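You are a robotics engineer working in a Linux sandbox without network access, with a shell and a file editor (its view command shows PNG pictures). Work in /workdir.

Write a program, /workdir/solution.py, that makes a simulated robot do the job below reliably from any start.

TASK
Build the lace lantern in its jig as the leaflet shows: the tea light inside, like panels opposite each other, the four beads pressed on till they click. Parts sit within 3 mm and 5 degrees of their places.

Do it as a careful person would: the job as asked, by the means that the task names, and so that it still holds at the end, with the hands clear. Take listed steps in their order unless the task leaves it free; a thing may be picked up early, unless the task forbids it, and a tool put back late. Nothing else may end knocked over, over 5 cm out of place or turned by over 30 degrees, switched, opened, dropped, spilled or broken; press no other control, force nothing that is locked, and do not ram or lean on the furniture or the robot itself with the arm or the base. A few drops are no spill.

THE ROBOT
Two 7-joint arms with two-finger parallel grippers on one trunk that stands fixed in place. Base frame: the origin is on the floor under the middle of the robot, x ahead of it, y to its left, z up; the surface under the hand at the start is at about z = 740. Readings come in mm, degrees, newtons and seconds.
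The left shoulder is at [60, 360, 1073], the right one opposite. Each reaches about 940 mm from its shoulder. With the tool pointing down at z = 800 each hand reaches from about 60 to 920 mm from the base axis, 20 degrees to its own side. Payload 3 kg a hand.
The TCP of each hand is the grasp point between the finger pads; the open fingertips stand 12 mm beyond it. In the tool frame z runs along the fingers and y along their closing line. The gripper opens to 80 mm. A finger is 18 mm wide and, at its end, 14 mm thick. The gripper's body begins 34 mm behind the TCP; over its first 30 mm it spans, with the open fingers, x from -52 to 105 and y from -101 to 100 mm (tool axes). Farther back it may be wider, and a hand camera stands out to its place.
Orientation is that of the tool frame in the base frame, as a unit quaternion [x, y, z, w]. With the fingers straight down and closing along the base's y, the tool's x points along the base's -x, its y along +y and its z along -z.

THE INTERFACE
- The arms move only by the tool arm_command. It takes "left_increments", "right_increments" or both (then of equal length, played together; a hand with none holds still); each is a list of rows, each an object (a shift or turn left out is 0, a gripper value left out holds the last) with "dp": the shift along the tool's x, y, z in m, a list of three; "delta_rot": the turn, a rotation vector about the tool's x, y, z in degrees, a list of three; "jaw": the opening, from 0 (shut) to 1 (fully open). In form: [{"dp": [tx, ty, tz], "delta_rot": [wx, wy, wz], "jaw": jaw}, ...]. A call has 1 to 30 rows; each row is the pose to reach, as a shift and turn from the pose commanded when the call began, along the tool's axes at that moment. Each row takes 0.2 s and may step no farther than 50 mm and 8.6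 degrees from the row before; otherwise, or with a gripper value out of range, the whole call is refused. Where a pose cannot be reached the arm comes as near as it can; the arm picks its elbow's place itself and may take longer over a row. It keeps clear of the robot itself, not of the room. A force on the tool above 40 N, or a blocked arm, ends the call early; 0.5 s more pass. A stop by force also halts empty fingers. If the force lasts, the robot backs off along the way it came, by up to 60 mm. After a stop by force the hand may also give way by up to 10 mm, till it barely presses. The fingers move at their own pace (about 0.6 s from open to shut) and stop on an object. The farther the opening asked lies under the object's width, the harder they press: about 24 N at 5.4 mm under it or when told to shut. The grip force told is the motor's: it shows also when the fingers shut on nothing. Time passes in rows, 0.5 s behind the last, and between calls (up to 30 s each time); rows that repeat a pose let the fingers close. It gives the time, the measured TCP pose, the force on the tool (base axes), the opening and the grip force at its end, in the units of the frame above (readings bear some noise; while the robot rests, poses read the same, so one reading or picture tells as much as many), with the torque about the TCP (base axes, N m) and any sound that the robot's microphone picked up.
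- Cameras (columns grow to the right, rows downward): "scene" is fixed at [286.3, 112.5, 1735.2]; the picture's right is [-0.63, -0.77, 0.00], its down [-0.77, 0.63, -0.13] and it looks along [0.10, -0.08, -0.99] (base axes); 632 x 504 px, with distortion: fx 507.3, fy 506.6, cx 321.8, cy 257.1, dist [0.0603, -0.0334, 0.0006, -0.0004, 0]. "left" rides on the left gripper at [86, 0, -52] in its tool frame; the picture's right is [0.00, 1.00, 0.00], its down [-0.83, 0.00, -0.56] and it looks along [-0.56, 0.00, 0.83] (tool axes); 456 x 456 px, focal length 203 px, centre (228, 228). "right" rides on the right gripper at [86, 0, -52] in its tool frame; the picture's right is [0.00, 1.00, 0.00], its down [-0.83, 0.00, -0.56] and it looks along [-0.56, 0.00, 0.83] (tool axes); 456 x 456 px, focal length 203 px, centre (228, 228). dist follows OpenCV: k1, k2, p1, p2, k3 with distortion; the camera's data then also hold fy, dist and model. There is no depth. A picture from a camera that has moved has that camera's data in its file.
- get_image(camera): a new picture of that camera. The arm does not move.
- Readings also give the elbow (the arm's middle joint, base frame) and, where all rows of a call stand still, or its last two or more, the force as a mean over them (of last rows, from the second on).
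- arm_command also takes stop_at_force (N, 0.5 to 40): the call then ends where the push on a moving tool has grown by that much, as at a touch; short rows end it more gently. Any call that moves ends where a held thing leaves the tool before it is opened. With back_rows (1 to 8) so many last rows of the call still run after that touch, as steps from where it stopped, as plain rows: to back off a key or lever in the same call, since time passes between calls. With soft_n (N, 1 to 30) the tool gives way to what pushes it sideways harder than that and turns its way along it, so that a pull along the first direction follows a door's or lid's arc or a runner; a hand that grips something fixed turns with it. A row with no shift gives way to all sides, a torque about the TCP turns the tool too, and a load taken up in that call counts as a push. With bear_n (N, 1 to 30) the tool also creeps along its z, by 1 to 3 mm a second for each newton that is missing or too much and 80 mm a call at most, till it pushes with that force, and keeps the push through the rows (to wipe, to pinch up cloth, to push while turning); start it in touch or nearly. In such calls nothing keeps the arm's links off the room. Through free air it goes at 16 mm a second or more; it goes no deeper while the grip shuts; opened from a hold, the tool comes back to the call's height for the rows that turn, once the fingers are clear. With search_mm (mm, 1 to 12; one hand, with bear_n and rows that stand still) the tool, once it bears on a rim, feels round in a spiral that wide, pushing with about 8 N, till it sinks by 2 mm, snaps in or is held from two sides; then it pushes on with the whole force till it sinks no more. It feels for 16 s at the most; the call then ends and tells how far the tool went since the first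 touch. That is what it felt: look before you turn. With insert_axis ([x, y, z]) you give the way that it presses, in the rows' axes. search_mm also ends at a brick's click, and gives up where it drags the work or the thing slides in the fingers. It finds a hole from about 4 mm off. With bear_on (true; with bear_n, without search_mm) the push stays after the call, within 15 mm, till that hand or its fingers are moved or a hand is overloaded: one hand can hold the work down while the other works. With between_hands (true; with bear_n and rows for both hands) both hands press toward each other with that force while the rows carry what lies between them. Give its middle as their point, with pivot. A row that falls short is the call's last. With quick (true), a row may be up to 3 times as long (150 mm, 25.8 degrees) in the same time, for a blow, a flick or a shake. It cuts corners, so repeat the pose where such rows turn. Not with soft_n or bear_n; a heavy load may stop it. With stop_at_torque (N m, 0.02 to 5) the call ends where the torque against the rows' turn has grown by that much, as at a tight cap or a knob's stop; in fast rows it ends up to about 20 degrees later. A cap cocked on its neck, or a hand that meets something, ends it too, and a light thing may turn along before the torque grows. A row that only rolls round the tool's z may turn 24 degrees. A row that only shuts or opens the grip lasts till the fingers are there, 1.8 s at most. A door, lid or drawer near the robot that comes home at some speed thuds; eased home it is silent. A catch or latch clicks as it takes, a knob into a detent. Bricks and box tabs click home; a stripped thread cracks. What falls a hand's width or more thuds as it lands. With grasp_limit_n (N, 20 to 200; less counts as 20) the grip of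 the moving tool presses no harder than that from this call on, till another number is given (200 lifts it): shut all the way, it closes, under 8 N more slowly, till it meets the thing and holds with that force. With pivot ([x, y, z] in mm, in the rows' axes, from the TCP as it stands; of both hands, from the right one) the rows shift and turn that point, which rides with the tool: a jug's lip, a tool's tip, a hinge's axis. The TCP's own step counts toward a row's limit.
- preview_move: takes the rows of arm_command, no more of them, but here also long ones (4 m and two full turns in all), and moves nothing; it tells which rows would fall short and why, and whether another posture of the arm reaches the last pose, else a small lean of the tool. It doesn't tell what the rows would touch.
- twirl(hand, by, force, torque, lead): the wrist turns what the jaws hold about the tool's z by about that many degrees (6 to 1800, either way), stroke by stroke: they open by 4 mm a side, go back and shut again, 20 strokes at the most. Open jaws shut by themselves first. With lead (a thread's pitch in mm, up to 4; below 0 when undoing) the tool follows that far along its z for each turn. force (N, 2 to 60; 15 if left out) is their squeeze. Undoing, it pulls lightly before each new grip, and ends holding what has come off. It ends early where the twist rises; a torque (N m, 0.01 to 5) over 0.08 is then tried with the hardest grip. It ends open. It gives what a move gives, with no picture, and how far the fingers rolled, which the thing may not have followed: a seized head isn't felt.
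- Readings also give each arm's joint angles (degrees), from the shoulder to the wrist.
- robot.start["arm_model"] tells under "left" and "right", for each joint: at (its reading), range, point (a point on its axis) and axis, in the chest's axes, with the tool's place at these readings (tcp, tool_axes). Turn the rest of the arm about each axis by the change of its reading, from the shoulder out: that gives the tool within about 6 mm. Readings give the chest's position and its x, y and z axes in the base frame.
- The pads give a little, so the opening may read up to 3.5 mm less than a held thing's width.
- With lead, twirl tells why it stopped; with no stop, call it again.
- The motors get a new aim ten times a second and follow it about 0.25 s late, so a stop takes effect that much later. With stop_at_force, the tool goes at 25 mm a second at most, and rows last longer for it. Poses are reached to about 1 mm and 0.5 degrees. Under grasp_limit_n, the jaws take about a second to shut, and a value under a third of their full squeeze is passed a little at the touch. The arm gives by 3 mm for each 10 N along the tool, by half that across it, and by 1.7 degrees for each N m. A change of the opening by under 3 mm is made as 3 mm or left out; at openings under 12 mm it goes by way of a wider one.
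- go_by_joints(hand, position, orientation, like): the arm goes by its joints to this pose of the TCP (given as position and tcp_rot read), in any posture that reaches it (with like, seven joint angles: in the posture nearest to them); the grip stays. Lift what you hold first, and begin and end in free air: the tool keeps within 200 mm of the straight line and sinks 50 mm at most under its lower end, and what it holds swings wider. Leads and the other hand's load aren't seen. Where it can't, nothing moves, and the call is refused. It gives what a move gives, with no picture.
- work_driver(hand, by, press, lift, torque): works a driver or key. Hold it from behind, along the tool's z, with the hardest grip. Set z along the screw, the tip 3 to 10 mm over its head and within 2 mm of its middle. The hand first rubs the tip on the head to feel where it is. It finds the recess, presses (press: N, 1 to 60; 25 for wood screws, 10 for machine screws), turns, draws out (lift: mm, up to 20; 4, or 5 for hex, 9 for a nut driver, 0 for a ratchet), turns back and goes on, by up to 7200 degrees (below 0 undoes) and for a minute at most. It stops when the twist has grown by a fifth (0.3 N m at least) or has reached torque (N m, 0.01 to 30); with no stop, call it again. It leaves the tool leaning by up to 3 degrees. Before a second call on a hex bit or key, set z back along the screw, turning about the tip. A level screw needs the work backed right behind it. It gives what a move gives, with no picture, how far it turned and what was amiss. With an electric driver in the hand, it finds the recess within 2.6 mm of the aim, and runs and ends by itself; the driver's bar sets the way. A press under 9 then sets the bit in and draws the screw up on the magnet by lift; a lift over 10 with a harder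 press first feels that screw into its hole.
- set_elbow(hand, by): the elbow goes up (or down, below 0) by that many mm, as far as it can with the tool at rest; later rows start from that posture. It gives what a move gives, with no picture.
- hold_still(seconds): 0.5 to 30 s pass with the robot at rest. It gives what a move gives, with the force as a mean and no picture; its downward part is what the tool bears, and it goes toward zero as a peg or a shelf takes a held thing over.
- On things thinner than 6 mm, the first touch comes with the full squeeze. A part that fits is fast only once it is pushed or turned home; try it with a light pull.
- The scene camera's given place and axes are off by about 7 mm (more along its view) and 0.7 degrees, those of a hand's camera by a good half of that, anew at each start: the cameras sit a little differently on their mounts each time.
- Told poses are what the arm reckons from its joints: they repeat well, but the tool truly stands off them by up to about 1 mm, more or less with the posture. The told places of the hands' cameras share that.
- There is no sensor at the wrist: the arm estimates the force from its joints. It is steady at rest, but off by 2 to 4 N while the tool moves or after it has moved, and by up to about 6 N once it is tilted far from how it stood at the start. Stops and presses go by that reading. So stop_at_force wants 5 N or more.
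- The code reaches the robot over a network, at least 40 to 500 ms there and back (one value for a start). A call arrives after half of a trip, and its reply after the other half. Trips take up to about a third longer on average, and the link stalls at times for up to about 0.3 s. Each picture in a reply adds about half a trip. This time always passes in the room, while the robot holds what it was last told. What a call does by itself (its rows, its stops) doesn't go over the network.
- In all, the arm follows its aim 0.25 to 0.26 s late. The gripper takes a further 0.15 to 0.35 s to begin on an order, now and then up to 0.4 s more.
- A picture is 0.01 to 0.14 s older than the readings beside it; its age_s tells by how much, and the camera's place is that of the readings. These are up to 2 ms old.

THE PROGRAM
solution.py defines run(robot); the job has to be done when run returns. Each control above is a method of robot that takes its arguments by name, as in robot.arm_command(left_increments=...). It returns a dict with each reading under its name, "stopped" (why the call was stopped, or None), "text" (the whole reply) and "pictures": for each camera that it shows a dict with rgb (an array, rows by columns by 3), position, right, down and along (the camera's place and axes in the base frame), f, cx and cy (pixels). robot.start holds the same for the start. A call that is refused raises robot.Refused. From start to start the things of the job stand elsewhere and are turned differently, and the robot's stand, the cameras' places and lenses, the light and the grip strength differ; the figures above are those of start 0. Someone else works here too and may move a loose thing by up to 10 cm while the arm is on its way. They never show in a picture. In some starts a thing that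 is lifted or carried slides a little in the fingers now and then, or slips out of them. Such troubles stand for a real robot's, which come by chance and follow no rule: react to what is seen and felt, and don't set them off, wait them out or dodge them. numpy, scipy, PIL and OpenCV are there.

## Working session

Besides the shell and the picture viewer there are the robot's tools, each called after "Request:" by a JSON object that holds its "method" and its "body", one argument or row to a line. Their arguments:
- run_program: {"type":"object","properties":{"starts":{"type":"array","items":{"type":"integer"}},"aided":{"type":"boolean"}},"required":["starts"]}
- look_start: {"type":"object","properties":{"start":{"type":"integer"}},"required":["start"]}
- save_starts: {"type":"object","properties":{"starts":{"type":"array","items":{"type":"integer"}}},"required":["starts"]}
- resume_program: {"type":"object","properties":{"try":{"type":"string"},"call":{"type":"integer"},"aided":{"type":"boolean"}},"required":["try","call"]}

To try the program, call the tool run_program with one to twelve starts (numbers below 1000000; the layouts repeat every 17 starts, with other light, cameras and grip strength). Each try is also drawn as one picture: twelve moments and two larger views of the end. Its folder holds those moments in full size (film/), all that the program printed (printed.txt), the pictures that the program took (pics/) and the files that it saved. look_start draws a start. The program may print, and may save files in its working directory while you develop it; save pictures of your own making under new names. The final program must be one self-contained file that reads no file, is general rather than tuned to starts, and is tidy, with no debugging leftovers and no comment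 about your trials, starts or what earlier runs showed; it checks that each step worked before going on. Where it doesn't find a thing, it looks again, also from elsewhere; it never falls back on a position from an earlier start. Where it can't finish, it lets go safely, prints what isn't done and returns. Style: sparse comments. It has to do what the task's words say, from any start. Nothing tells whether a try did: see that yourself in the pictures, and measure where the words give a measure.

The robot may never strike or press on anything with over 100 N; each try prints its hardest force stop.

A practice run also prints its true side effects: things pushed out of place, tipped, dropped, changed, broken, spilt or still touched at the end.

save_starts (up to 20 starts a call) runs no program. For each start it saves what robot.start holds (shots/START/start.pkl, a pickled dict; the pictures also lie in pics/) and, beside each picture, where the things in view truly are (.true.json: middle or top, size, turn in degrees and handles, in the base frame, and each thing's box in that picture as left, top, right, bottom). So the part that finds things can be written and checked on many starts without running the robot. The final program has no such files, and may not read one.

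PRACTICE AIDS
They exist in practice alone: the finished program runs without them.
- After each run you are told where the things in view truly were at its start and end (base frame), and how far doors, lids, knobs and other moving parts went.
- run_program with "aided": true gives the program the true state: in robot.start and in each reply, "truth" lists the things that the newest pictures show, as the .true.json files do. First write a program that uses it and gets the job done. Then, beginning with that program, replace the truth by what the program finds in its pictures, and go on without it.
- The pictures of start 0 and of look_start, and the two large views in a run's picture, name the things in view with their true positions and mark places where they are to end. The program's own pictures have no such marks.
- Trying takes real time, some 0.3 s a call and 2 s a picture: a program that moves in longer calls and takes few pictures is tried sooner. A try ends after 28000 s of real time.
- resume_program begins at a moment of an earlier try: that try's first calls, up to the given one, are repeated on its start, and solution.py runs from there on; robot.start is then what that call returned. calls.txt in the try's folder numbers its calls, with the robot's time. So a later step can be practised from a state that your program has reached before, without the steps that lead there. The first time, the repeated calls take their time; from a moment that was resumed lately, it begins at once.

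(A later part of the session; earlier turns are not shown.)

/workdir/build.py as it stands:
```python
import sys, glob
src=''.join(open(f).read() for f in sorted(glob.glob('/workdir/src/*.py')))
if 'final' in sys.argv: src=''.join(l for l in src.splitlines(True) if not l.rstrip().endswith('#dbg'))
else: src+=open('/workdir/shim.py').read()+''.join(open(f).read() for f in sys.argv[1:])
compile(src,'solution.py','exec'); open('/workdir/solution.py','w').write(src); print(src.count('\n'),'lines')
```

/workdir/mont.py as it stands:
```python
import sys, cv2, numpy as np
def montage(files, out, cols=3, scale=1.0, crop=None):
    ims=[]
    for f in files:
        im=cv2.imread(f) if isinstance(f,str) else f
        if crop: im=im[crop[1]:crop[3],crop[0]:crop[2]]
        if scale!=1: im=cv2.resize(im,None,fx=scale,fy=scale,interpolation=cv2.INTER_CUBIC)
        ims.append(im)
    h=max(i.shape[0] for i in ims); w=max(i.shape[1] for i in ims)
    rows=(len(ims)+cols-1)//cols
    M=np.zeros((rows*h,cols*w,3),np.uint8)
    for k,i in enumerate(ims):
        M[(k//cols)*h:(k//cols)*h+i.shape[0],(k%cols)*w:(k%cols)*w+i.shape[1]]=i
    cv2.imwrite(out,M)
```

```bash
cd /workdir && cat src/e_job.py
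```

```text
# The job

class Kind:
    """How a kind of part is held and set in: the grip's width and places (x, y, z, cost), and its depth in its seat."""

    def __init__(self, name, count, width, places, depth, rests):
        self.name, self.count, self.width, self.depth, self.rests = name, count, width, depth, rests
        self.shape = SHAPES[name]
        grips = [(tool_pose(place[:3], 0, lean), place[3]) for place in places for lean in range(-100, 101, 10)]
        poses, costs = map(np.array, zip(*grips))
        free = clearance(poses[:, None] @ hand_boxes(width + 10), self.shape.boxes) > 2.5
        self.grips = (self.shape.turns[:, None] @ poses[free]).reshape(-1, 4, 4)
        self.costs = np.tile(costs[free], len(self.shape.turns))


def standing(*heights):
    return [at(z=z) for z in heights]


def spots(xs, y, zs):
    return [(x, y, z, 0.15 * abs(x) + 0.4 * k) for x in xs for k, z in enumerate(zs)]


KINDS = {kind.name: kind for kind in (
    Kind('post', 4, 16, spots([0], 0, [86, 90]), 12, standing(-4)),
    Kind('pink panel', 2, 2, spots([0], 0, [86, 89]), POST_TOP, standing(MAT_Z)),
    Kind('teal panel', 2, 2, spots([0], 0, [86, 89]), POST_TOP, standing(MAT_Z)),
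    Kind('roof', 1, 16, spots([0], 0, [42, 45]), 6, standing(MAT_Z, TABLE_Z)),
    Kind('frame', 1, 27, spots([0], 40.5, [6, 9, 13]), 17, standing(MAT_Z + 8)),
    Kind('tea light', 1, 38, spots([0], 0, [19, 21]), 5, standing(MAT_Z, TABLE_Z)),
    Kind('bead', 4, 16, spots([0, -4, 4], 0, [13.5, 16, 18]), 9, standing(MAT_Z, TABLE_Z)))}

# The leaflet's steps: each part's kind and its seat.
STEPS = ([('tea light', at(z=-5))] + [('post', at(x, y)) for x, y in CORNERS]
         + [('pink panel', at(x, 0, 0, 90)) for x in (SOCKET, -SOCKET)]
         + [('teal panel', at(0, y)) for y in (SOCKET, -SOCKET)] + [('frame', at(z=POST_TOP))]
         + [('bead', at(x, y, FRAME_TOP)) for x, y in CORNERS] + [('roof', at(z=FRAME_TOP - 6))])
WORK_AREA = (-235, 200, -420, 420)
MIN_SCORE = 0.16


class Part:
    def __init__(self, name, pose, seat=None):
        self.name, self.shape, self.pose, self.seat = name, SHAPES[name], pose, seat


def misfit(shape, pose, seat):
    """The seat turned the way that is nearest to the pose, and how far the pose is off it in mm and degrees."""
    options = seat @ shape.turns
    seat = options[np.argmax((options[:, :3, :3] * pose[:3, :3]).sum((1, 2)))]
    if shape.round:
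        seat = seat @ at(yaw=untwist(inv(seat) @ pose)[5])
    return seat, norm(placed(pose, shape.middle) - placed(seat, shape.middle)), norm(untwist(inv(seat) @ pose)[3:])


def camera_on(target, distance, yaw, lean):
    """The tool pose from which the camera sees the target clear of the fingers."""
    pose = tool_pose((0, 0, 0), yaw, lean)
    return at(*(target - placed(pose, [86 - 0.375 * distance, 0, 0.927 * distance - 52]))) @ pose


class Job:
    def __init__(self, robot):
        self.robot, self.readings = robot, dict(robot.start)
        self.arms = [Arm(robot, self.readings, 'left', 1), Arm(robot, self.readings, 'right', -1)]
        self.base = Part('base', np.eye(4), np.eye(4))
        self.parts = [self.base]
        self.fixtures = [at(yaw=90 * k) @ box(61, 68, -42, 42, MAT_Z, -6) for k in range(4)]
        self.floor = [box(-600, 600, -900, 900, -100, TABLE_Z)]

    def other(self, arm):
        return self.arms[arm is self.arms[0]]

    def things(self, *without):
        return np.concatenate([self.fixtures] + [part.pose @ part.shape.boxes for part in self.parts if part not in without])

    def obstacles(self, *without):
        return np.concatenate([self.floor, self.things(*without)])

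    def look(self, arm):
        picture = self.robot.get_image(camera=arm.name)['pictures'][arm.name]
        return View(picture, arm, [(each, each.told @ hand_boxes(each.opening)) for each in self.arms])

    # Moving

    def route(self, arm, end, opening, load=None, grip=None):
        """Up, across and down to a pose, no higher than the hand and its load need."""
        start, obstacles = arm.pose, self.obstacles(load)
        body = hand_boxes(opening) if load is None else np.r_[hand_boxes(opening), grown(grip @ load.shape.boxes, 8)]
        if norm((end - start)[:2, 3]) < 6 and norm(untwist(inv(start) @ end)[3:]) < 15:
            return [end]
        for height in max(start[2, 3], end[2, 3]) + np.arange(0, 260, 15):
            up, over = (at(z=height - pose[2, 3]) @ pose for pose in (start, end))
            across = np.array([up] + arm.line(up, over, 20, 8))
            if clearance(across[:, None] @ body, obstacles).min() > 12:
                return [up] * int(height > start[2, 3] + 1) + [over] * int(height > end[2, 3] + 1) + [end]
        raise Setback('there is no clear way')

    def travel(self, arm, end, opening=None):
        opening = arm.opening if opening is None else opening
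        if norm(untwist(inv(end) @ arm.pose)) > 3 or abs(opening - arm.opening) > 4:
            arm.go(*self.route(arm, end, max(opening, arm.opening)), jaw=opening)

    def aside(self, arm):
        return inv(arm.kit) @ tool_pose((470, 420 * arm.side, 1080), -20 * arm.side)

    def stand_by(self, arm, busy):
        """Takes the idle hand to where it sees the lantern best and is clear of the other hand's poses."""
        hands = (np.array(busy)[:, None] @ hand_boxes(60)).reshape(-1, 4, 4)
        for distance, yaw in ((300, 50), (340, 60), (400, 70)):
            pose = camera_on(80 * UP, distance, -yaw * arm.side, 30)
            if clearance((pose @ hand_boxes(80))[None], hands, 60.0)[0] > 50:
                if norm(untwist(inv(pose) @ arm.pose)) < 3 or arm.reaches(*self.route(arm, pose, 80)):
                    return self.travel(arm, pose, 80)
        self.travel(arm, self.aside(arm), 80)

    # Getting to know the table

    def find_base(self):
        for x, y in ((540, 200), (470, 140), (620, 260)):
            views = []
            for arm in self.arms:
                arm.go(inv(arm.kit) @ tool_pose((x, y * arm.side, 1120), 0, -20), jaw=80)
                views.append(self.look(arm))
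            score, pose = search(BASE, [np.eye(4)], views, NOTHING, (-250, 250, -250, 250))
            log('base', score, pose)  #dbg
            if score > 0.25:
                pose = misfit(BASE, np.eye(4), at(*pose[:2, 3], 0, untwist(pose)[5]))[0]
                for arm in self.arms:
                    arm.kit = arm.kit @ pose
                return views
        raise Setback('the base is not to be seen')

    def tour(self, arm, stops):
        """Pictures from these poses, with the other hand out of the way."""
        self.travel(self.other(arm), self.aside(self.other(arm)), 80)
        views = []
        for pose in stops:
            if arm.reaches(*self.route(arm, pose, 80)):
                self.travel(arm, pose, 80)
                views.append(self.look(arm))
        return views

    def prepare(self):
        views = self.find_base()
        unknown = [box(-250, 150, -400, 400, MAT_Z, 115), box(150, 400, -400, 400, MAT_Z, 60), box(240, 400, -400, 400, 60, 240)]
        self.floor += unknown
        for arm in self.arms:
            stops = [tool_pose((30, y * arm.side, 230), 0, -20) for y in (230, 90)]
            stops += [camera_on(np.zeros(3), 240, yaw * arm.side, lean) for yaw, lean in ((65, -5), (0, 20), (-70, -5))]
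            stops += [camera_on(80 * UP, 300, -50 * arm.side, 30)]
            views += self.tour(arm, stops)
            calibrate(arm, [view for view in views if view.arm is arm])
            log('cal', arm.name, untwist(arm.kit), untwist(arm.mount), [norm(v.own_error[:3, 3]).round(2) for v in views if v.arm is arm])  #dbg
        del self.floor[-len(unknown):]
        self.fixtures.append(find_leaflet(views))
        self.floor.append(find_mat(views))
        for kind in KINDS.values():
            while len(self.loose(kind.name)) < kind.count and self.spot(kind, kind.rests, views, WORK_AREA):
                pass
        self.note_holders()
        for part in self.parts[1:]:
            score, part.pose = self.follow(part, views, 2)
            log('found', part.name, score, untwist(part.pose))  #dbg
        keep('survey', self, views)  #dbg

    def loose(self, name):
        return [part for part in self.parts if part.name == name and part.seat is None]

    def spot(self, kind, rests, views, area):
        score, pose = search(kind.shape, rests, views, self.things(), area)
        log('spot', kind.name, score, pose is not None and untwist(pose))  #dbg
        if score > MIN_SCORE:
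            self.parts.append(Part(kind.name, pose))
        return score > MIN_SCORE

    def note_holders(self):
        """Adds the stand and the rails that the parts came in to the obstacles."""
        if self.loose('post'):
            feet = np.array([part.pose[:2, 3] for part in self.loose('post')])
            (x0, y0), (x1, y1) = feet.min(0) - 11, feet.max(0) + 11
            self.fixtures.append(box(x0, x1, y0, y1, MAT_Z, -4))
        for part in self.loose('pink panel') + self.loose('teal panel'):
            self.fixtures += [part.pose @ box(-31, 31, y - 4, y + 4, 0, 17) for y in (-6, 6)]
        for part in self.loose('frame'):
            self.fixtures += [at(*part.pose[:3, 3]) @ box(-42, 42, y - 6, y + 6, -8, 0) for y in (-40, 40)]

    def follow(self, part, views, shift):
        boxes = self.things(part)
        for view in views:
            view.block(boxes)
        return refine(part.shape, part.pose, views, boxes, shift)

    # Taking a part

    def room(self, tools, opening, obstacles):
        """The least gap round the hand as it comes straight down to each pose."""
        hand = hand_boxes(opening, 9.0)
        gaps = clearance(tools[:, None] @ hand, obstacles, 12.0)
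        for height in (15, 40, 75, 115):
            open_ = gaps > 3.5
            gaps[open_] = np.minimum(gaps[open_], clearance((at(z=height) @ tools[open_])[:, None] @ hand, obstacles, 12.0))
        return gaps

    def effort(self, arm, tools, opening, obstacles):
        """How awkward each tool pose is for the arm; infinite where the hand does not fit."""
        lean = np.degrees(np.arccos(np.clip(-tools[:, 2, 2], -1, 1)))
        wrist = placed(arm.kit @ tools, [[0, 0, -210]])[:, 0] - [60, 360 * arm.side, 1073]
        costs = (lean / 25) ** 2 + np.abs(arm.yaw(tools) + 40 * arm.side) / 120 + norm(wrist, axis=1) / 300
        usable = arm.can_face(tools) & (np.abs(tools[:, 2, 1]) < 0.4) & (lean < 95)
        gaps = np.zeros(len(tools))
        gaps[usable] = self.room(tools[usable], opening, obstacles)
        if usable.any():
            tight = np.zeros(len(tools))
            tight[gaps > 3.5] = 12 - self.room(at(z=8) @ tools[gaps > 3.5], opening, obstacles)
            costs += tight / 4
        return np.where(gaps > 3.5, costs, np.inf)

    def plans(self, part, seat):
        """Ways to take a part to a seat, the easiest first: cost, arm, opening, grasp pose and final tool pose."""
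        kind, obstacles, plans = KINDS[part.name], self.obstacles(part), []
        tools = part.pose @ kind.grips
        down = np.flatnonzero(tools[:, 2, 2] < -0.6)
        for arm, (margin, extra) in itertools.product(self.arms, ((18, 0), (11, 1))):
            opening = max(kind.width + margin, 14)
            costs = kind.costs[down] + extra + self.effort(arm, tools[down], opening, obstacles)
            for k in np.argsort(costs)[:min(12, np.isfinite(costs).sum())]:
                ends = seat @ part.shape.turns @ kind.grips[down[k]]
                more = self.effort(arm, ends, max(kind.width + 11, 14), obstacles)
                more += np.abs(arm.yaw(ends) - arm.yaw(tools[down[k]])) / 300
                plans += [(costs[k] + more[j], arm, opening, tools[down[k]], ends[j])
                          for j in np.argsort(more)[:2] if np.isfinite(more[j])]
        return sorted(plans, key=lambda plan: plan[0])

    def choose(self, name, seat):
        """The loose part of this kind that is easiest to bring to the seat, and how."""
        plans = [plan + (part,) for part in self.loose(name) for plan in self.plans(part, seat)]
        refused = []
        for cost, arm, opening, grasp, end, part in sorted(plans, key=lambda plan: plan[0]):
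            if len(refused) > 15 or any(each is arm and norm(untwist(inv(pose) @ grasp)) < 12 for each, pose in refused):
                continue
            way = self.route(arm, grasp, opening)
            self.stand_by(self.other(arm), [arm.pose] + way + [at(z=z) @ pose for pose in (grasp, end) for z in (0, 130)])
            if arm.reaches(*way, at(z=130) @ grasp, at(z=130) @ end, end):
                log('plan', name, arm.name, cost, opening, untwist(part.pose)[:3], 'yaw', arm.yaw(grasp), arm.yaw(end), 'grip', untwist(inv(part.pose) @ grasp)[:3], 'lean', np.degrees(np.arcsin([grasp[2, 0], end[2, 0]])))  #dbg
                return part, arm, opening, grasp, end
            log('unreachable', arm.name, cost, untwist(grasp)[:3], arm.yaw(grasp), arm.yaw(end))  #dbg
            refused.append((arm, grasp))
        raise Setback('the hand cannot get at it')

    def take(self, arm, part, opening, grasp):
        """Looks at the part once more from just above, and grips it; gives its pose in the tool frame."""
        kind, expected = KINDS[part.name], part.pose
        self.travel(arm, at(z=40) @ grasp, opening)
        views = [self.look(arm)]
        score, pose = self.follow(part, views, 1.5)
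        x, y, z = expected[:3, 3]
        nearby = search(part.shape, [at(-x, -y) @ expected], views, self.things(part), (x - 120, x + 120, y - 120, y + 120))
        log('hover', score, untwist(inv(expected) @ pose), 'nearby', nearby[0], nearby[1] is not None and nearby[1][:3, 3] - expected[:3, 3])  #dbg
        keep('hover', self, views, part=part, pose=pose)  #dbg
        if nearby[0] > max(score + 0.12, MIN_SCORE):
            part.pose = nearby[1]
            raise Setback('it had been moved')
        if score < MIN_SCORE:
            self.parts.remove(part)
            raise Setback('it was not where it had been seen')
        part.pose = pose
        grasp = pose @ inv(expected) @ grasp
        arm.go(at(z=40) @ grasp)
        if arm.play(arm.path(grasp, step=6), stop_at_force=8):
            self.parts.remove(part)
            raise Setback('the hand met something on the way down')
        arm.settle(np.zeros(3), grasp[:3, 3], 1.0)
        arm.set_jaw(0)
        log('grip', arm.opening, untwist(inv(grasp) @ arm.pose))  #dbg
        if not max(kind.width - 4, 0.5) < arm.opening < kind.width + 2.5:
            arm.set_jaw(opening)
            self.parts.remove(part)
            raise Setback('the fingers did not get it')
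        arm.holds = True
        grip = inv(arm.pose) @ pose
        nominal = inv(grasp) @ pose
        grip[1, 3] = nominal[1, 3]
        return grip

    # Setting it in

    def survey_lantern(self, arm, part):
        """Pictures of the lantern from both hands, tied to the base."""
        views = [self.look(arm), self.look(self.other(arm))]
        for view in views:
            anchor(view, self.things(self.base))
        return views

    def measure(self, arm, part, grip, wide):
        """The part's pose in the fingers; it can slide and swing in the plane of the pads."""
        tool, shape = arm.pose, part.shape
        part.pose = tool @ grip
        views, boxes = self.survey_lantern(arm, part), self.things(part)
        for view in views:
            view.block(boxes)
        if wide:
            changes = grid(np.arange(-6, 6.1, 1.5), [0], np.arange(-9, 25, 1.5), [0], np.arange(-12, 12.1, 2), [0])
            poses = tool @ twist(changes) @ grip
            scores = outline_score(shape, poses, views, 2.0, 0.5) - 0.004 * norm(changes, axis=1) ** 0.8
            part.pose = poses[np.argmax(scores)]
        twirl = 0.01 if shape.round else 1.0
        pose = climb(shape, part.pose, views, [1, 0.4, 1, 0.4, 0.8, twirl], (1.6, 1.2, 0.9), tool)
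        part.pose = fit(shape, pose, views, boxes, [1, 0.5, 1, 0.5, 0.8, twirl], tool)
        score = outline_score(shape, part.pose[None], views, 1.2)[0]
        log('measure', score, untwist(inv(tool) @ part.pose @ inv(grip)), 'w', arm.opening, 'anchors', [v.own_error[:3, 3] for v in views])  #dbg
        keep('measure', self, views, part=part, pose=part.pose, tool=tool, grip=grip)  #dbg
        return inv(tool) @ part.pose, views

    def seated(self, name, near, within):
        return [part for part in self.parts if part.name == name and part.seat is not None
                and norm(part.seat[:2, 3] - near[:2, 3]) < within]

    def check(self, part, views):
        """Measures a part that stands in its seat, and gives its score."""
        boxes, foot = self.things(part), at(*part.seat[:3, 3])
        for view in views:
            view.block(boxes)
        seat, twirl = misfit(part.shape, part.pose, part.seat)[0], 0.01 if part.shape.round else 1.0
        tilt = 0.7 if part.name == 'post' else 0.3
        play = 0.25 if part.name == 'post' else 0.7
        pose = climb(part.shape, seat, views, [play, play, 0, tilt, tilt, twirl], (1.6, 1.2, 0.9), foot)
        part.pose = fit(part.shape, pose, views, boxes, [play, play, 0.3, tilt, tilt, twirl], foot)
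        score = outline_score(part.shape, part.pose[None], views, 1.2)[0]
        log('  check', part.name, score, untwist(inv(foot) @ part.pose @ inv(seat) @ foot))  #dbg
        return score

    def goal(self, part, seat, views):
        """The seat as the parts that form it really stand."""
        if part.name in ('tea light', 'post'):
            return seat
        if part.name in ('bead', 'roof'):
            frame = self.seated('frame', seat, 100)[0]
            self.check(frame, views)
            actual = frame.pose @ inv(misfit(frame.shape, frame.pose, frame.seat)[0]) @ seat
            return at(*(actual - seat)[:2, 3]) @ seat
        posts = self.seated('post', seat, 70 if part.name == 'frame' else 50)
        for post in posts:
            self.check(post, views)
        feet = np.array([post.seat[:2, 3] - seat[:2, 3] for post in posts])
        leans = np.array([placed(post.pose, POST_TOP * UP)[:2] - post.seat[:2, 3] for post in posts])
        yaw = np.degrees((feet[:, 0] * leans[:, 1] - feet[:, 1] * leans[:, 0]).sum() / (feet ** 2).sum())
        return at(*(seat[:3, 3] + [*leans.mean(0), 0]), yaw) @ at(*-seat[:3, 3]) @ seat

    def slide_panel(self, arm, grip, goal, side):
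        """One lower corner into its groove, then the other, so that the panel's length need not fit at once."""
        def tool(x, z, tilt):
            return goal @ at(side * (37.5 + x), 0, POST_TOP + z, 0, side * tilt) @ at(-side * 37.5) @ inv(grip)
        start = tool(-1.2, 2, 3.5)
        arm.go(at(z=2) @ start, start)
        arm.settle(placed(grip, [side * 15, 0, 0]), placed(start @ grip, [side * 15, 0, 0]), 0.25)
        drift = arm.pose @ inv(start)
        stops = [drift @ pose for pose in (tool(-1.2, -2, 3.5), tool(1, -2.5, 3.5), tool(1, -8, 3.5), tool(0, -14, 0))]
        log('corners', *[untwist(inv(goal) @ arm.pose @ grip @ at(s * 37.5))[:3] for s in (side, -side)])  #dbg
        return not arm.play(arm.path(*stops, step=1.6, turn=0.9), stop_at_force=5)

    def insert(self, arm, part, grip, goal, attempt):
        """Lowers the part into its seat; tells whether it went all the way."""
        depth = KINDS[part.name].depth

        def height():
            return (arm.pose @ grip)[2, 3] - goal[2, 3]
        if 'panel' in part.name:
            towards_camera = np.sign(goal[:3, 0] @ arm.pose[:3, 0])
            if not self.slide_panel(arm, grip, goal, towards_camera * (-1) ** attempt):
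                return False
            arm.lower(height() - 4, 12, 4)
            arm.lower(height() + 2, 7)
        else:
            arm.go(at(z=depth + 3) @ goal @ inv(grip))
            arm.settle(grip[:3, 3], goal[:3, 3] + (depth + 2) * UP, 0.25 if part.name in ('post', 'roof') else 0.45)
            arm.lower(height() + 2.5, 6)
        log('height', height())  #dbg
        if part.name == 'post' and depth - 3 < height() < depth + 3:
            arm.play([arm.pose] * 3, bear_n=6, search_mm=3, insert_axis=list(-arm.pose[2, :3]))
            log('searched', height(), untwist(inv(goal) @ arm.pose @ grip))  #dbg
        if part.name == 'bead' and height() < 4:
            for force in (20, 30):
                arm.lower(0.4 * force + 2, force)
                log('pressed', height(), 'snap' in self.readings['text'])  #dbg
                if 'heard: snap' in self.readings['text']:
                    return True
            return False
        return height() < 2.5

    def set_in(self, arm, part, grip, seat):
        """Carries the held part over its seat, measures it there and sets it in."""
        kind = KINDS[part.name]
        over = at(z=kind.depth + 25) @ seat
        arm.go(at(z=16) @ arm.pose, step=8)
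        arm.go(*self.route(arm, over @ inv(grip), kind.width, part, grip), step=35)
        for attempt in range(6):
            grip, views = self.measure(arm, part, grip, True)
            seat = misfit(part.shape, part.pose, seat)[0]
            arm.go(at(z=kind.depth + 6) @ seat @ inv(grip))
            grip, views = self.measure(arm, part, grip, False)
            if self.insert(arm, part, grip, self.goal(part, seat, views), attempt):
                part.pose = seat
                return
            arm.go(at(z=over[2, 3] - (arm.pose @ grip)[2, 3]) @ arm.pose, step=10)
        raise Setback('it would not go in')

    def do_step(self, name, seat):
        part, arm, opening, grasp, end = self.choose(name, seat)
        seat = misfit(part.shape, end @ inv(grasp) @ part.pose, seat)[0]
        grip = self.take(arm, part, opening, grasp)
        self.set_in(arm, part, grip, seat)
        arm.set_jaw(max(KINDS[name].width + 11, 14))
        arm.go(at(z=45) @ arm.pose, step=15)
        part.seat = seat
        views = self.survey_lantern(arm, part)
        score = self.check(part, views)
        keep('placed', self, views, part=part, pose=part.pose)  #dbg
        if score < MIN_SCORE:
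            raise Setback('it is not seen in its place')

    def build(self):
        self.prepare()
        for name, seat in STEPS:
            log('==', name, seat[:3, 3], self.readings['time_s'])  #dbg
            for attempt in range(3):
                try:
                    self.do_step(name, seat)
                    break
                except Slipped as setback:
                    print(name, setback)
                    return
                except Setback as setback:
                    log('SETBACK', setback)  #dbg
                    print(name, setback)
                    if any(arm.holds for arm in self.arms) or not self.loose(name):
                        return
        for arm in self.arms:
            self.travel(arm, self.aside(arm), 80)


def run(robot):
    Job(robot).build()
```

```bash
cd /workdir && cat dev.py t4.py; ls runs | tail -30
```

```text
import sys, types, pickle, glob, time, numpy as np, cv2
from mont import montage
np.set_printoptions(precision=2,suppress=True,linewidth=220)
def source(): return ''.join(open(f).read() for f in sorted(glob.glob('/workdir/src/*.py')))
S=types.ModuleType('S'); open('/workdir/built.py','w').write(source()); exec(compile(source(),'/workdir/built.py','exec'),S.__dict__)
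def load(run): return pickle.load(open(f'/workdir/runs/{run}/log.pkl','rb'))
def draw(view,items,scale=3,crop=None,boxes=None,gain=1.0,label=None,rot=True):
    im=cv2.resize(np.clip(view.rgb[...,::-1]*gain,0,255).astype(np.uint8),None,fx=scale,fy=scale,interpolation=cv2.INTER_CUBIC)
    allp=[]
    for shape,T in items:
        P,g,off,w=S.edge_matches(view,shape,T,np.zeros((0,4,4)) if boxes is None else boxes,1.5)
        uv=view.pixels(S.placed(np.linalg.inv(view.pose),P)); allp.append(view.pixels(S.placed(np.linalg.inv(view.pose)@T,shape.points)))
        for q,o,ww in zip(uv,off,w):
            cv2.circle(im,tuple(np.round(((q+.5)*scale-.5)*16).astype(int)),16,(0,255,0) if abs(o)<.6 and ww>.05 else (0,0,255),-1,cv2.LINE_AA,4)
    if crop:
        a=allp[0]; c=((a.min(0)+a.max(0))/2*scale).astype(int); c=np.clip(c,crop//2,im.shape[0]-crop//2)
        im=im[c[1]-crop//2:c[1]+crop//2,c[0]-crop//2:c[0]+crop//2]
    im=cv2.rotate(im,cv2.ROTATE_180) if rot else im.copy()
    if label: cv2.putText(im,label,(4,14),0,0.45,(0,255,255),1)
    return im
class A:
    def __init__(s,n): s.name=n; s.kit=S.at(550,0,766); s.mount=np.eye(4); s.birch=np.array([0.03,-0.09])
def oldview(entry,arms):
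    tag,h,pic,st=entry; hands=[]
    for n,a in arms.items():
        T=S.at(*st[n+'_position']); T[:3,:3]=S.Rotation.from_quat(st[n+'_tcp_rot']).as_matrix()
        hands.append((a,T@S.hand_boxes(st[n+'_gripper_width'])))
    v=S.View(pic,arms[h],hands); v.tag=tag; v.st=st
    v.tool=S.at(*st[h+'_position']); v.tool[:3,:3]=S.Rotation.from_quat(st[h+'_tcp_rot']).as_matrix()
    return v
NONE=np.zeros((0,4,4))

KIND={'post':'post','pink lace':'pink panel','teal lace':'teal panel','tea light':'tea light','frame':'frame','roof':'roof','bead':'bead'}
def truth_parts(tr,B):
    out=[]
    for t in tr:
        k=[v for n,v in KIND.items() if n in t['name']]
        if not k: continue
        k=k[0]; c=np.array(t['centre'])-B; z=t['foot_top_z'][0]-B[2]+(12 if k=='post' else 0)
        out.append((k,S.at(c[0],c[1],z,t['yaw'])))
    return out
def setup(n):
    L=load(f'011_start{n}'); B,d=pickle.load(open('/workdir/cal11.pkl','rb'))[n]; arms={h:A(h) for h in d}
    for h in d: arms[h].__dict__.update(d[h])
    V=[oldview(l,arms) for l in L]
    for v in V[:14]: S.anchor(v,NONE)
    tr={}
    for l in L[:14]:
        for t in l[3]['truth']: tr[(t['name'],tuple(t['centre']))]=t
    return B,arms,V,truth_parts(tr.values(),B)
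def arms0():
    arms={h:A(h) for h in('left','right')}
    arms['right'].kit=S.at(503.6,-15.2,766.4,-.35); arms['right'].mount=S.twist([3.3,2.1,-6.9,-.28,0,-.28])
    arms['left'].kit=S.at(502.5,-13.5,765.3,-.23); arms['left'].mount=S.twist([1.4,1.45,5.14,.18,-.03,.35])
    return arms
S.log=lambda *a: None; S.keep=lambda *a,**k: None
class Run:
    def __init__(s,run):
        s.dir=glob.glob(f'/workdir/runs/{run}')[0]; d=pickle.load(open(s.dir+'/log.pkl','rb')); s.kept,s.calls=d['kept'],d['calls']
    def pic(s,number,cam):
        p=dict(s.calls[number-1][2]['pictures'][cam]); p['rgb']=cv2.imread(f'{s.dir}/pics/{number:03d}_{cam}.png')[...,::-1]; p['number']=number; return p
    def scene(s,k):
        e=s.kept[k] if isinstance(k,(int,np.integer)) else k
        job=S.Job.__new__(S.Job); job.readings={}
        for c in s.calls[:e['call']]:
            if c[0]!='get_image' and c[0]!='preview_move': job.readings.update(c[2])
        job.arms=[S.Arm(None,job.readings,n,a['side']) for n,a in e['arms'].items()]
        for a in job.arms: a.__dict__.update(e['arms'][a.name])
        arms={a.name:a for a in job.arms}; views=[]
        for v in e['views']:
            w=S.View(s.pic(v['number'],v['arm']),arms[v['arm']],[(arms[n],h) for n,h in v['hands']]); w.own_error=v['own_error']; views.append(w)
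        job.parts=[S.Part(*p) for p in e['parts']]; job.base=job.parts[0]; job.fixtures=list(e['fixtures']); job.floor=list(e['floor'])
        return e,job,views,(job.parts[e['part']] if e['part'] is not None else None)
    def at(s,call): return min(range(len(s.kept)),key=lambda k:abs(s.kept[k]['call']-call))
    def show(s,calls,out='/workdir/v/a.png',scale=2.5,crop=450,cols=4,gain=1.3):
        ims=[]
        for c in calls:
            e,job,views,part=s.scene(s.at(c))
            for v in views:
                items=[(S.SHAPES[e['name']],e['pose'])]
                ims.append(draw(v,items,scale,crop,job.things(part),gain,f"{e['call']} {e['tag']} {v.arm.name}"))
        montage(ims,out,cols)
from dev import *
for n in map(int,sys.argv[1:]):
    B,arms,V,parts=setup(n); views=[v for v in V[:14] if v.tag!='cal 240 0 -25']; t=time.time()
    class R: start={}
    job=S.Job(R); job.fixtures.append(S.find_leaflet(views)); m=S.find_mat(views); print(n,'mat',S.placed(m,[[-1,-1,1],[1,1,1]]).ravel())
    for kind in S.KINDS.values():
        while len(job.loose(kind.name))<kind.count and job.spot(kind,kind.rests,views,S.WORK_AREA): pass
    job.note_holders(); out=[]
    for p in job.parts[1:]:
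        sc,p.pose=job.follow(p,views,2)
        e=min([S.misfit(p.shape,p.pose,Q)[1:] for k,Q in parts if k==p.name]); out.append(f'{p.name[:4]} {sc:.2f}/{e[0]:.1f}/{e[1]:.0f}')
    print('  ',len(out),*out,round(time.time()-t),sep=' | ')
    arms={h:A(h) for h in arms}; L=load(f'011_start{n}'); V=[oldview(l,arms) for l in L[:2]]; t=time.time()
    sc,T=S.search(S.BASE,[np.eye(4)],V,NONE,(-250,250,-250,250)); print('   base',round(sc,2),S.untwist(T)[[0,1,5]]+[550-B[0],-B[1],0],round(time.time()-t))
002_start0
003_start0
004_start0
005_start0
006_start0
007_start0
008_start0
009_start0
010_start0
011_start1
011_start10
011_start11
011_start12
011_start2
011_start3
011_start4
011_start5
011_start6
011_start7
011_start8
011_start9
012_start0
```

```bash
cd /workdir && python3 build.py
```

```text
1117 lines
```

Request:
{"method": "run_program", "body": {
  "starts": [0]
}}

```text
start 0: the program ran to its end; ended at 547 s after 352 calls; force stops 0; side effects: lantern panel0 is still touched; picture: runs/013_start0/film.png
truly, at the start (base frame, mm): lantern post middle [564.0, 115.0, 813.0], turned -90.0 degrees; lantern post middle [564.0, 175.0, 813.0], turned -90.0 degrees; lantern post middle [504.0, 115.0, 813.0], turned -90.0 degrees; lantern post middle [504.0, 175.0, 813.0], turned -90.0 degrees; pink lace panel middle [579.0, -175.0, 796.0], turned -90.0 degrees; pink lace panel middle [475.0, -175.0, 796.0], turned -90.0 degrees; teal lace panel middle [527.0, -175.0, 796.0], turned -90.0 degrees; teal lace panel middle [423.0, -175.0, 796.0], turned -90.0 degrees; battery tea light middle [388.0, -24.0, 767.0], turned 102.0 degrees; lantern top frame middle [394.0, 215.0, 760.0], turned -90.0 degrees; lantern roof middle [548.0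, -306.0, 771.0], turned 118.0 degrees; pearl end bead middle [623.0, 61.0, 749.0], turned 47.0 degrees; pearl end bead middle [455.0, 134.0, 757.0], turned -22.0 degrees; pearl end bead middle [342.0, 110.0, 757.0], turned -60.0 degrees; pearl end bead middle [337.0, -244.0, 757.0], turned 175.0 degrees; lantern leaflet middle [781.0, -99.0, 873.0], turned -93.0 degrees
truly, at the end (base frame, mm): lantern post middle [462.0, 28.0, 817.0], turned -91.0 degrees; lantern post middle [546.0, 27.0, 817.0], turned -91.0 degrees; lantern post middle [461.0, -56.0, 817.0], turned -90.0 degrees; lantern post middle [545.0, -57.0, 817.0], turned -90.0 degrees; pink lace panel middle [462.0, -13.0, 930.0], turned -91.0 degrees; pink lace panel middle [545.0, -15.0, 814.0], turned -90.0 degrees; teal lace panel middle [527.0, -175.0, 796.0], turned -90.0 degrees; teal lace panel middle [423.0, -175.0, 796.0], turned -90.0 degrees; battery tea light middle [503.0, -14.0, 779.0], turned 101.0 degrees; lantern top frame middle [394.0, 215.0, 760.0], turned -90.0 degrees; lantern roof middle [548.0, -306.0, 771.0], turned 118.0 degrees; pearl end bead middle [623.0, 61.0, 749.0], turned 47.0 degrees; pearl end bead middle [455.0, 134.0, 757.0], turned -22.0 degrees; pearl end bead middle [342.0, 110.0, 757.0], turned -60.0 degrees; pearl end bead middle [337.0, -244.0, 757.0], turned 175.0 degrees; lantern base middle [504.0, -14.0, 757.0], turned -90.0 degrees
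pink panel it had been moved
pink panel it would not go in
```

```bash
cd /workdir && cat runs/013_start0/out.txt | cut -c1-260
```

```text
4 base 0.64 [[ 1. 0. -0. -48.19] [ -0. 1. -0. -18.84] [ 0. 0. 1. -0.29] [ 0. 0. 0. 1. ]]
23 cal left [502.42 -13.66 765.29 -0. -0. -0.03] [ 1.78 1.02 5.25 0.12 -0.07 0.09] [0.40, 0.33, 0.48, 0.10, 0.03, 0.06, 0.40]
42 cal right [503.56 -15.23 765.81 0. 0. -0.03] [ 3.46 1.78 -6.01 -0.24 0.08 -0.59] [0.39, 0.28, 0.17, 0.15, 0.32, 0.11, 0.27]
42 spot post 0.48 [ 0.03 129.76 -4.12 0.01 -0.08 -0.02]
42 spot post 0.49 [ 0.19 189.54 -4.11 0.05 -0.13 -0.92]
42 spot post 0.48 [ 60.29 130.06 -4.23 -0.07 -0.33 90.2 ]
42 spot post 0.48 [ 60.13 189.71 -4.08 -0.08 -0.29 89.41]
42 spot pink panel 0.45 [ 73.71 -159.84 -18.33 0.56 0.83 89.85]
42 spot pink panel 0.47 [ 74.79 -159.39 -18. 0.03 0.13 89.92]
42 spot teal panel 0.46 [ 23.48 -160.16 -17.92 -0.31 0.03 90.26]
42 spot teal panel 0.47 [ 23.1 -159.8 -17.92 -0.02 0.08 90.22]
42 spot roof 0.48 [ 43.89 -291.26 -17.54 -0.13 0.14 28.26]
42 spot frame 0.76 [-109.96 229.85 -10.24 0.02 -0.06 -0.01]
42 spot tea light 0.66 [-115.72 -8.93 -17.55 -0.02 0.02 -0. ]
42 spot bead 0.72 [-48.84 148.85 -17.96 -0. 0.01 -0. ]
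42 spot bead 0.71 [-166.9 -228.67 -18. -0.01 -0. -0. ]
42 spot bead 0.70 [-161.77 125.04 -18. -0.03 0.05 -0. ]
42 spot bead 0.21 [ 99.45 356.5 -18.03 0.01 -0.01 -0. ]
42 found post 0.50 [ 0.04 129.77 -4.14 0.01 -0.08 -0.04]
42 found post 0.51 [ 0.16 189.5 -4.2 -0. -0.1 -0.85]
42 found post 0.50 [ 60.19 130. -4.35 -0.04 -0.22 90.13]
42 found post 0.49 [ 60.05 189.67 -4.13 -0.05 -0.22 89.3 ]
42 found pink panel 0.62 [ 74.56 -159.68 -18.28 0.38 0.32 90.32]
42 found pink panel 0.61 [ 74.77 -159.72 -18.03 0.01 0.25 89.99]
42 found teal panel 0.57 [ 23.1 -159.83 -17.88 -0.06 0.1 90.23]
42 found teal panel 0.56 [ 23.03 -159.77 -17.88 0. 0.1 90.2 ]
42 found roof 0.48 [ 43.84 -291.14 -17.2 -0.23 0.16 28.25]
42 found frame 0.76 [-109.98 229.89 -10.32 -0.01 -0.04 0.01]
42 found tea light 0.66 [-115.72 -8.92 -17.42 -0.02 0.01 -0. ]
42 found bead 0.72 [-48.84 148.84 -17.94 -0. 0.01 -0. ]
42 found bead 0.71 [-166.9 -228.67 -18. -0.01 -0. -0. ]
42 found bead 0.70 [-161.77 125.03 -17.99 -0.05 0.1 -0. ]
42 found bead 0.22 [ 99.33 356.63 -18.06 0.01 -0.03 -0. ]
42 == tea light [ 0. 0. -5.] 57.80
45 plan tea light right 3.66 56 [-115.72 -8.92 -17.42] yaw 30.00 30.00 grip [-0. 0. 19.] lean [ 0.02 -0. ]
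47 hover 0.54 [-0.35 -0.26 -0.19 0.06 -0.04 -0. ] nearby 0.53 [-0.33 -0.27 -0.19]
50 settle 1 [ 0.17 0.15 -0.4 ]
51 grip 36.40 [ 0.2 0.41 -0.3 0.13 0.07 0.31]
55 measure 0.25 [-1.24 -0.42 0.55 -0.02 0.53 -0.01] w 36.40 anchors [[-0.31 0.11 -0.26], [ 0.03 -0.02 0.06]]
58 measure 0.21 [ 0.52 -0.1 -0.6 -0.16 0.6 -0. ] w 36.40 anchors [[-0.06 0.14 -0.47], [-0.02 -0.03 0.04]]
60 settle 1 [-0.1 0.26 -0.04]
61 height -0.56
65 check tea light 0.18 [-0.68 -0.17 -0.12 -0.18 0.08 0. ]
65 == post [ 42. -42. 0.] 116.90
68 plan post left 4.46 34 [ 0.16 189.5 -4.2 ] yaw -0.85 0.00 grip [-0. 0. 86.] lean [-0.1 -0. ]
70 hover 0.58 [ 0.24 0.58 -0.05 0.03 -0.08 -0.44] nearby 0.26 [-17.5 -46.73 0.01]
72 settle 0 [-0.64 0.08 0.13]
73 grip 15.80 [-0.64 -0.16 0.24 0.14 0.07 0.05]
77 measure 0.55 [-1.83 1.45 2.9 0.22 0.73 0.47] w 15.80 anchors [[-0.17 0.12 -0.17], [ 0.08 -0.23 0.05]]
80 measure 0.55 [ 1.48 -0.05 0.09 0.14 -0.75 0.54] w 15.80 anchors [[-0.05 -0.07 -0.34], [ 0.1 -0.27 0.01]]
84 settle 3 [-0.06 -0.06 -0.27]
85 height -2.62
89 check post 0.58 [-0.07 -0.04 -0.09 -0.1 -0.09 -0.42]
89 == post [-42. -42. 0.] 155.90
91 plan post left 4.27 34 [ 0.04 129.77 -4.14] yaw -0.04 0.00 grip [-0. 0. 86.] lean [-0.08 -0. ]
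93 hover 0.58 [-0.28 0.05 -0.06 -0.14 -0. -0.42] nearby 0.00 False
95 settle 0 [-0.09 -0.04 0.08]
96 grip 15.80 [-0.08 0.14 -0.02 -0.02 -0.03 0.19]
100 measure 0.56 [ 2.39 0.81 5.08 0.26 -3.96 1.33] w 15.80 anchors [[-0.6 0.68 0.3 ], [-0.05 -0.16 0.1 ]]
103 measure 0.57 [-1.91 0.23 1.36 0.09 2.19 -0.3 ] w 15.80 anchors [[-0.82 0.64 0.29], [-0.05 -0.1 0.06]]
111 settle 6 [-0.51 -0.15 -0.08]
112 stopped left stopped in row 9 (left hand): the force on the tool changed by as much as was asked; the commanded pose now li [-40.49 -42.97 97.41]
112 height 5.08
115 measure 0.56 [-0.3 -0.47 0.29 -0.47 0.56 0.68] w 15.80 anchors [[-0.43 0.69 0.47], [-0.06 -0.17 0.11]]
118 measure 0.58 [-0.11 0.05 -0.78 0.06 0.02 0.56] w 15.80 anchors [[-0.32 0.57 0.41], [-0.05 -0.12 0.06]]
126 settle 6 [-0.19 0.5 0.23]
127 stopped left stopped in row 10 (left hand): the force on the tool changed by as much as was asked; the commanded pose now l [-41.09 -43.07 96.61]
127 height 4.77
130 measure 0.56 [ 0.04 0.04 0.09 -0.04 -0.19 -0.04] w 15.80 anchors [[-0.56 0.52 0.37], [-0.04 -0.15 0.1 ]]
133 measure 0.56 [-0.19 0.04 -0.69 0.17 -0.47 -0.36] w 15.80 anchors [[-0.55 0.75 0.46], [-0.03 -0.09 0.04]]
138 settle 4 [0.03 0.2 0.34]
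139 stopped left stopped in row 9 (left hand): the force on the tool changed by as much as was asked; the commanded pose now li [-41.69 -43.47 97.41]
139 height 6.16
142 measure 0.57 [ 1.13 0.16 0.29 -0.04 -1.41 -0.19] w 15.80 anchors [[-0.37 0.67 0.28], [-0.03 -0.16 0.09]]
145 measure 0.59 [-0.81 -0.17 -0.04 -0.15 1.61 0.02] w 15.80 anchors [[-0.77 0.82 0.41], [ 0. -0.11 0.02]]
148 settle 2 [0.15 0.02 0.45]
149 stopped left stopped in row 8 (left hand): the force on the tool changed by as much as was asked; the commanded pose now li [-41.09 -43.17 97.61]
149 height 6.15
152 measure 0.58 [-1.58 0.15 1.32 -0.02 1.17 -0.19] w 15.80 anchors [[-0.58 0.66 0.37], [ 0. -0.13 0.06]]
155 measure 0.57 [ 0.21 0.07 -0.4 0.12 0.22 -0.3 ] w 15.80 anchors [[-0.55 0.67 0.35], [ 0.03 -0.08 0. ]]
163 settle 6 [ 0.29 0.52 -0.32]
164 height -2.48
168 check post 0.60 [-0.01 -0.02 0.03 -0.14 -0.22 -0.48]
168 == post [42. 42. 0.] 251.30
169 plan post left 4.49 34 [ 60.05 189.67 -4.13] yaw -0.69 -0.00 grip [ 0. 0. 86.] lean [-0.17 -0. ]
171 hover 0.62 [ 0.52 0.12 -0.1 -0.16 0.13 0.75] nearby 0.37 [15.54 1.77 0. ]
173 settle 0 [-0.24 0.23 0.16]
174 grip 15.80 [-0.34 -0.23 0.16 0.1 -0.12 -0.1 ]
178 measure 0.45 [-4.73 0.74 3.63 0.28 1.07 0.09] w 15.80 anchors [[-0.76 0.69 0.1 ], [-0.08 -0.14 0.15]]
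181 measure 0.52 [ 1.75 0.2 -0.79 0.08 -0.23 0.63] w 15.80 anchors [[-0.58 0.45 0.2 ], [-0.05 -0.15 0.11]]
183 settle 1 [-0.19 0. -0.69]
184 height -2.81
188 check post 0.53 [ 0.02 0.08 -0.04 -0.09 -0.02 0.18]
188 == post [-42. 42. 0.] 278.40
191 plan post left 4.43 34 [ 60.19 130. -4.35] yaw -89.87 -90.00 grip [ 0. 0. 86.] lean [ 0.11 -0. ]
193 hover 0.58 [ 0.39 0.22 0. 0.21 0.02 -0.13] nearby 0.42 [ 0.27 -14.57 0.01]
195 settle 0 [ 0.23 0.36 -0.16]
196 grip 15.80 [-0.26 -0.13 -0.16 0.2 0.15 0.13]
200 measure 0.55 [-1.27 -0.88 0.06 -0.07 2.06 0.87] w 15.80 anchors [[0.88 0.49 0.1 ], [-0.28 -0.44 -0.03]]
203 measure 0.58 [-0.12 0.28 -0.18 0.12 -1.78 0.1 ] w 15.80 anchors [[0.59 0.78 0.18], [-0.36 -0.42 -0.05]]
211 settle 6 [ 0.14 -0.29 0.07]
212 stopped left stopped in row 12 (left hand): the force on the tool changed by as much as was asked; the commanded pose now l [-40.94 43.43 85.81]
212 height -0.17
216 check post 0.55 [-0.24 -0.07 -0.01 -0.03 0.01 0.37]
216 == pink panel [42. 0. 0.] 317.00
219 plan pink panel right 5.45 20 [ 74.56 -159.68 -18.28] yaw 90.32 90.00 grip [ 0. 0. 86.] lean [-0.04 -0. ]
221 hover 0.39 [ 0.64 -0.03 -0. -0.02 -0. -0.56] nearby 0.56 [-104.59 0.63 0.02]
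221 SETBACK it had been moved
222 plan pink panel right 4.34 20 [ -30.03 -159.05 -18.25] yaw 89.49 90.00 grip [-0. 0. 86.] lean [-0.34 -0. ]
224 hover 0.50 [ 0.04 -0.85 -0. -0.32 0.25 0.59] nearby 0.59 [104.04 -1.46 0.04]
226 settle 0 [-0.76 -0.27 0.03]
227 grip 1.40 [-0.26 -0.76 -0.07 -0.1 0.09 0.04]
231 measure 0.57 [ 0.41 -0.52 -1.48 -0. 0.72 0.09] w 1.40 anchors [[-0.3 -0.34 -0.06], [0.47 0.46 0.41]]
234 measure 0.54 [ 1.1 0.02 0.7 -0.04 -0.95 0.06] w 1.40 anchors [[-0.6 -0.76 -0.06], [0.52 0.43 0.39]]
234 check post 0.50 [-0.14 0.12 0.02 0.01 -0.08 0.98]
234 check post 0.50 [ 0.02 -0.09 -0.11 -0.02 -0.07 0.96]
242 settle 6 [-0.45 0.23 0.81]
242 corners [-36.73 0.42 100.03] [ 38.14 0.5 104.47]
245 stopped right stopped in row 4 (right hand): the force on the tool changed by as much as was asked; the commanded pose now l [40.33 1.76 85.9 ]
245 height 0.60
249 check pink panel 0.45 [-0.57 1.62 0.05 -0.13 -0.29 0.14]
249 == pink panel [-42. 0. 0.] 367.20
252 plan pink panel right 4.44 20 [ 74.77 -159.72 -18.03] yaw 89.99 90.00 grip [ 0. -0. 86.] lean [ 0.15 -0. ]
254 hover 0.51 [-1.3 -0.15 0.03 0.14 0.31 0.11] nearby 0.28 [ -64.33 -116.16 0.01]
256 settle 0 [-0.15 0.19 -0.21]
257 grip 1.40 [ 0.2 -0.15 -0.31 0.15 0.02 -0.1 ]
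261 measure 0.48 [ 6.86 0.32 -8.78 0.38 -6.07 -0.19] w 1.40 anchors [[-0.5 -0.45 0.01], [0.49 0.55 0.35]]
264 measure 0.51 [-0.87 -0.09 0.35 -0.01 -0.03 -0.18] w 1.40 anchors [[-0.62 -0.21 0.21], [0.55 0.58 0.36]]
264 check post 0.39 [-0.13 -0.02 0.02 0.5 -0.01 1.27]
264 check post 0.51 [-0.29 -0.27 0.01 0.1 0.14 1.96]
272 settle 6 [-0.3 -0.56 -0.42]
272 corners [-36.73 0.22 100.34] [ 38.11 0.15 105.17]
274 stopped right stopped in row 21 (right hand): the force on the tool changed by as much as was asked; the commanded pose now [-41.07 4.31 88.79]
275 stopped right stopped in row 4 (right hand): the force on the tool changed by as much as was asked; the commanded pose now l [-40.97 4.21 88.69]
275 height 11.37
278 measure 0.50 [-2.33 0.21 0.81 0.02 4.52 0.23] w 1.40 anchors [[-0.39 0.11 0.04], [0.65 0.06 0.09]]
281 measure 0.49 [-0.48 0.12 1.24 0.06 0.61 0.06] w 1.40 anchors [[-0.25 0.49 0.52], [0.63 0.04 0.07]]
281 check post 0.37 [ 0.15 -0.11 -0.02 0.3 -0.05 -0.04]
281 check post 0.49 [ 0.15 -0. -0. -0.66 -0.05 2.05]
287 settle 5 [-0.18 0.14 0.67]
287 corners [36.16 -0.11 99.47] [-38.72 -0.35 103.57]
290 stopped right stopped in row 3 (right hand): the force on the tool changed by as much as was asked; the commanded pose now l [-40.67 1.41 85.89]
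290 height 6.48
293 measure 0.47 [ 4.96 -0.25 -5.5 -0. -7.15 -0.04] w 1.40 anchors [[-0.55 -0.53 0.05], [0.42 0.57 0.36]]
296 measure 0.51 [-0.01 0.25 2.05 0.02 1.08 -0.08] w 1.40 anchors [[-0.47 -0.22 0.3 ], [0.42 0.55 0.36]]
296 check post 0.39 [ 0.02 -0.28 -0. 1.72 -0.1 -0.31]
296 check post 0.51 [ 0.24 -0.01 -0.01 -0.22 0.09 1.78]
304 settle 6 [-0.21 -0.24 -0.48]
304 corners [-36.87 0.53 99.31] [ 38. 0.44 103.79]
306 stopped right stopped in row 20 (right hand): the force on the tool changed by as much as was asked; the commanded pose now [-41.07 5.21 89.29]
307 stopped right stopped in row 4 (right hand): the force on the tool changed by as much as was asked; the commanded pose now l [-41.37 5.41 89.29]
307 height 13.97
310 measure 0.51 [-4.11 -0.16 1.56 -0.04 5.12 -0.13] w 1.40 anchors [[-0.43 0.84 0.12], [0.71 0.05 0.09]]
313 measure 0.48 [-1.22 0.05 3.15 -0.12 0.17 0.3 ] w 1.40 anchors [[-0.5 0.34 0.22], [0.64 0.08 0.1 ]]
313 check post 0.38 [-0.05 -0.03 -0. 0.29 -0. 0.55]
313 check post 0.49 [ 0.07 0. 0.07 -0.97 -0.02 1.48]
315 settle 1 [ 0.08 0.04 -0.44]
315 corners [ 36.26 -0.04 100.37] [-38.59 0.36 105.16]
317 stopped right stopped in row 21 (right hand): the force on the tool changed by as much as was asked; the commanded pose now [-42.37 2.21 86.39]
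318 stopped right stopped in row 4 (right hand): the force on the tool changed by as much as was asked; the commanded pose now l [-42.07 2.21 86.39]
318 height 6.23
321 measure 0.46 [ 6. 0.06 -8.68 0.18 -8.06 0.02] w 1.40 anchors [[-0.43 0.22 0.36], [0.56 0.4 0.29]]
324 measure 0.51 [ 1.47 -0.02 1.37 0.1 -0.05 -0.25] w 1.40 anchors [[-0.59 -0.04 0.13], [0.56 0.36 0.28]]
324 check post 0.36 [-0.22 -0.35 -0.01 2.78 -0.06 -0.2 ]
324 check post 0.51 [ 0.34 -0.06 -0.05 -0.04 0.04 2.31]
331 settle 6 [ 0.11 -0.08 -0.46]
331 corners [-36.22 0.14 100.53] [ 38.65 0.04 104.86]
333 stopped right stopped in row 20 (right hand): the force on the tool changed by as much as was asked; the commanded pose now [-41.77 6.81 89.89]
334 stopped right stopped in row 4 (right hand): the force on the tool changed by as much as was asked; the commanded pose now l [-42.27 6.81 89.49]
334 height 17.73
337 measure 0.51 [-4.52 -0.09 5.14 -0.18 8.5 0.07] w 1.40 anchors [[-0.64 0.86 0. ], [0.75 0.01 0.07]]
340 measure 0.50 [-2.01 -0.17 1.58 -0.04 -0.94 0.09] w 1.40 anchors [[-0.58 0.33 0.4 ], [0.73 0.03 0.09]]
340 check post 0.39 [-0.12 -0.14 -0.02 0.31 -0. 0.23]
340 check post 0.49 [ 0.18 0. -0.01 0.3 0.27 0.97]
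348 settle 6 [-0.16 0.26 -0.1 ]
348 corners [36.34 -0.38 99.66] [-38.52 -0.31 104.37]
351 stopped right stopped in row 4 (right hand): the force on the tool changed by as much as was asked; the commanded pose now l [-40.97 1.11 85.79]
351 height 7.19
352 SETBACK it would not go in
352 cpu 96.63
```

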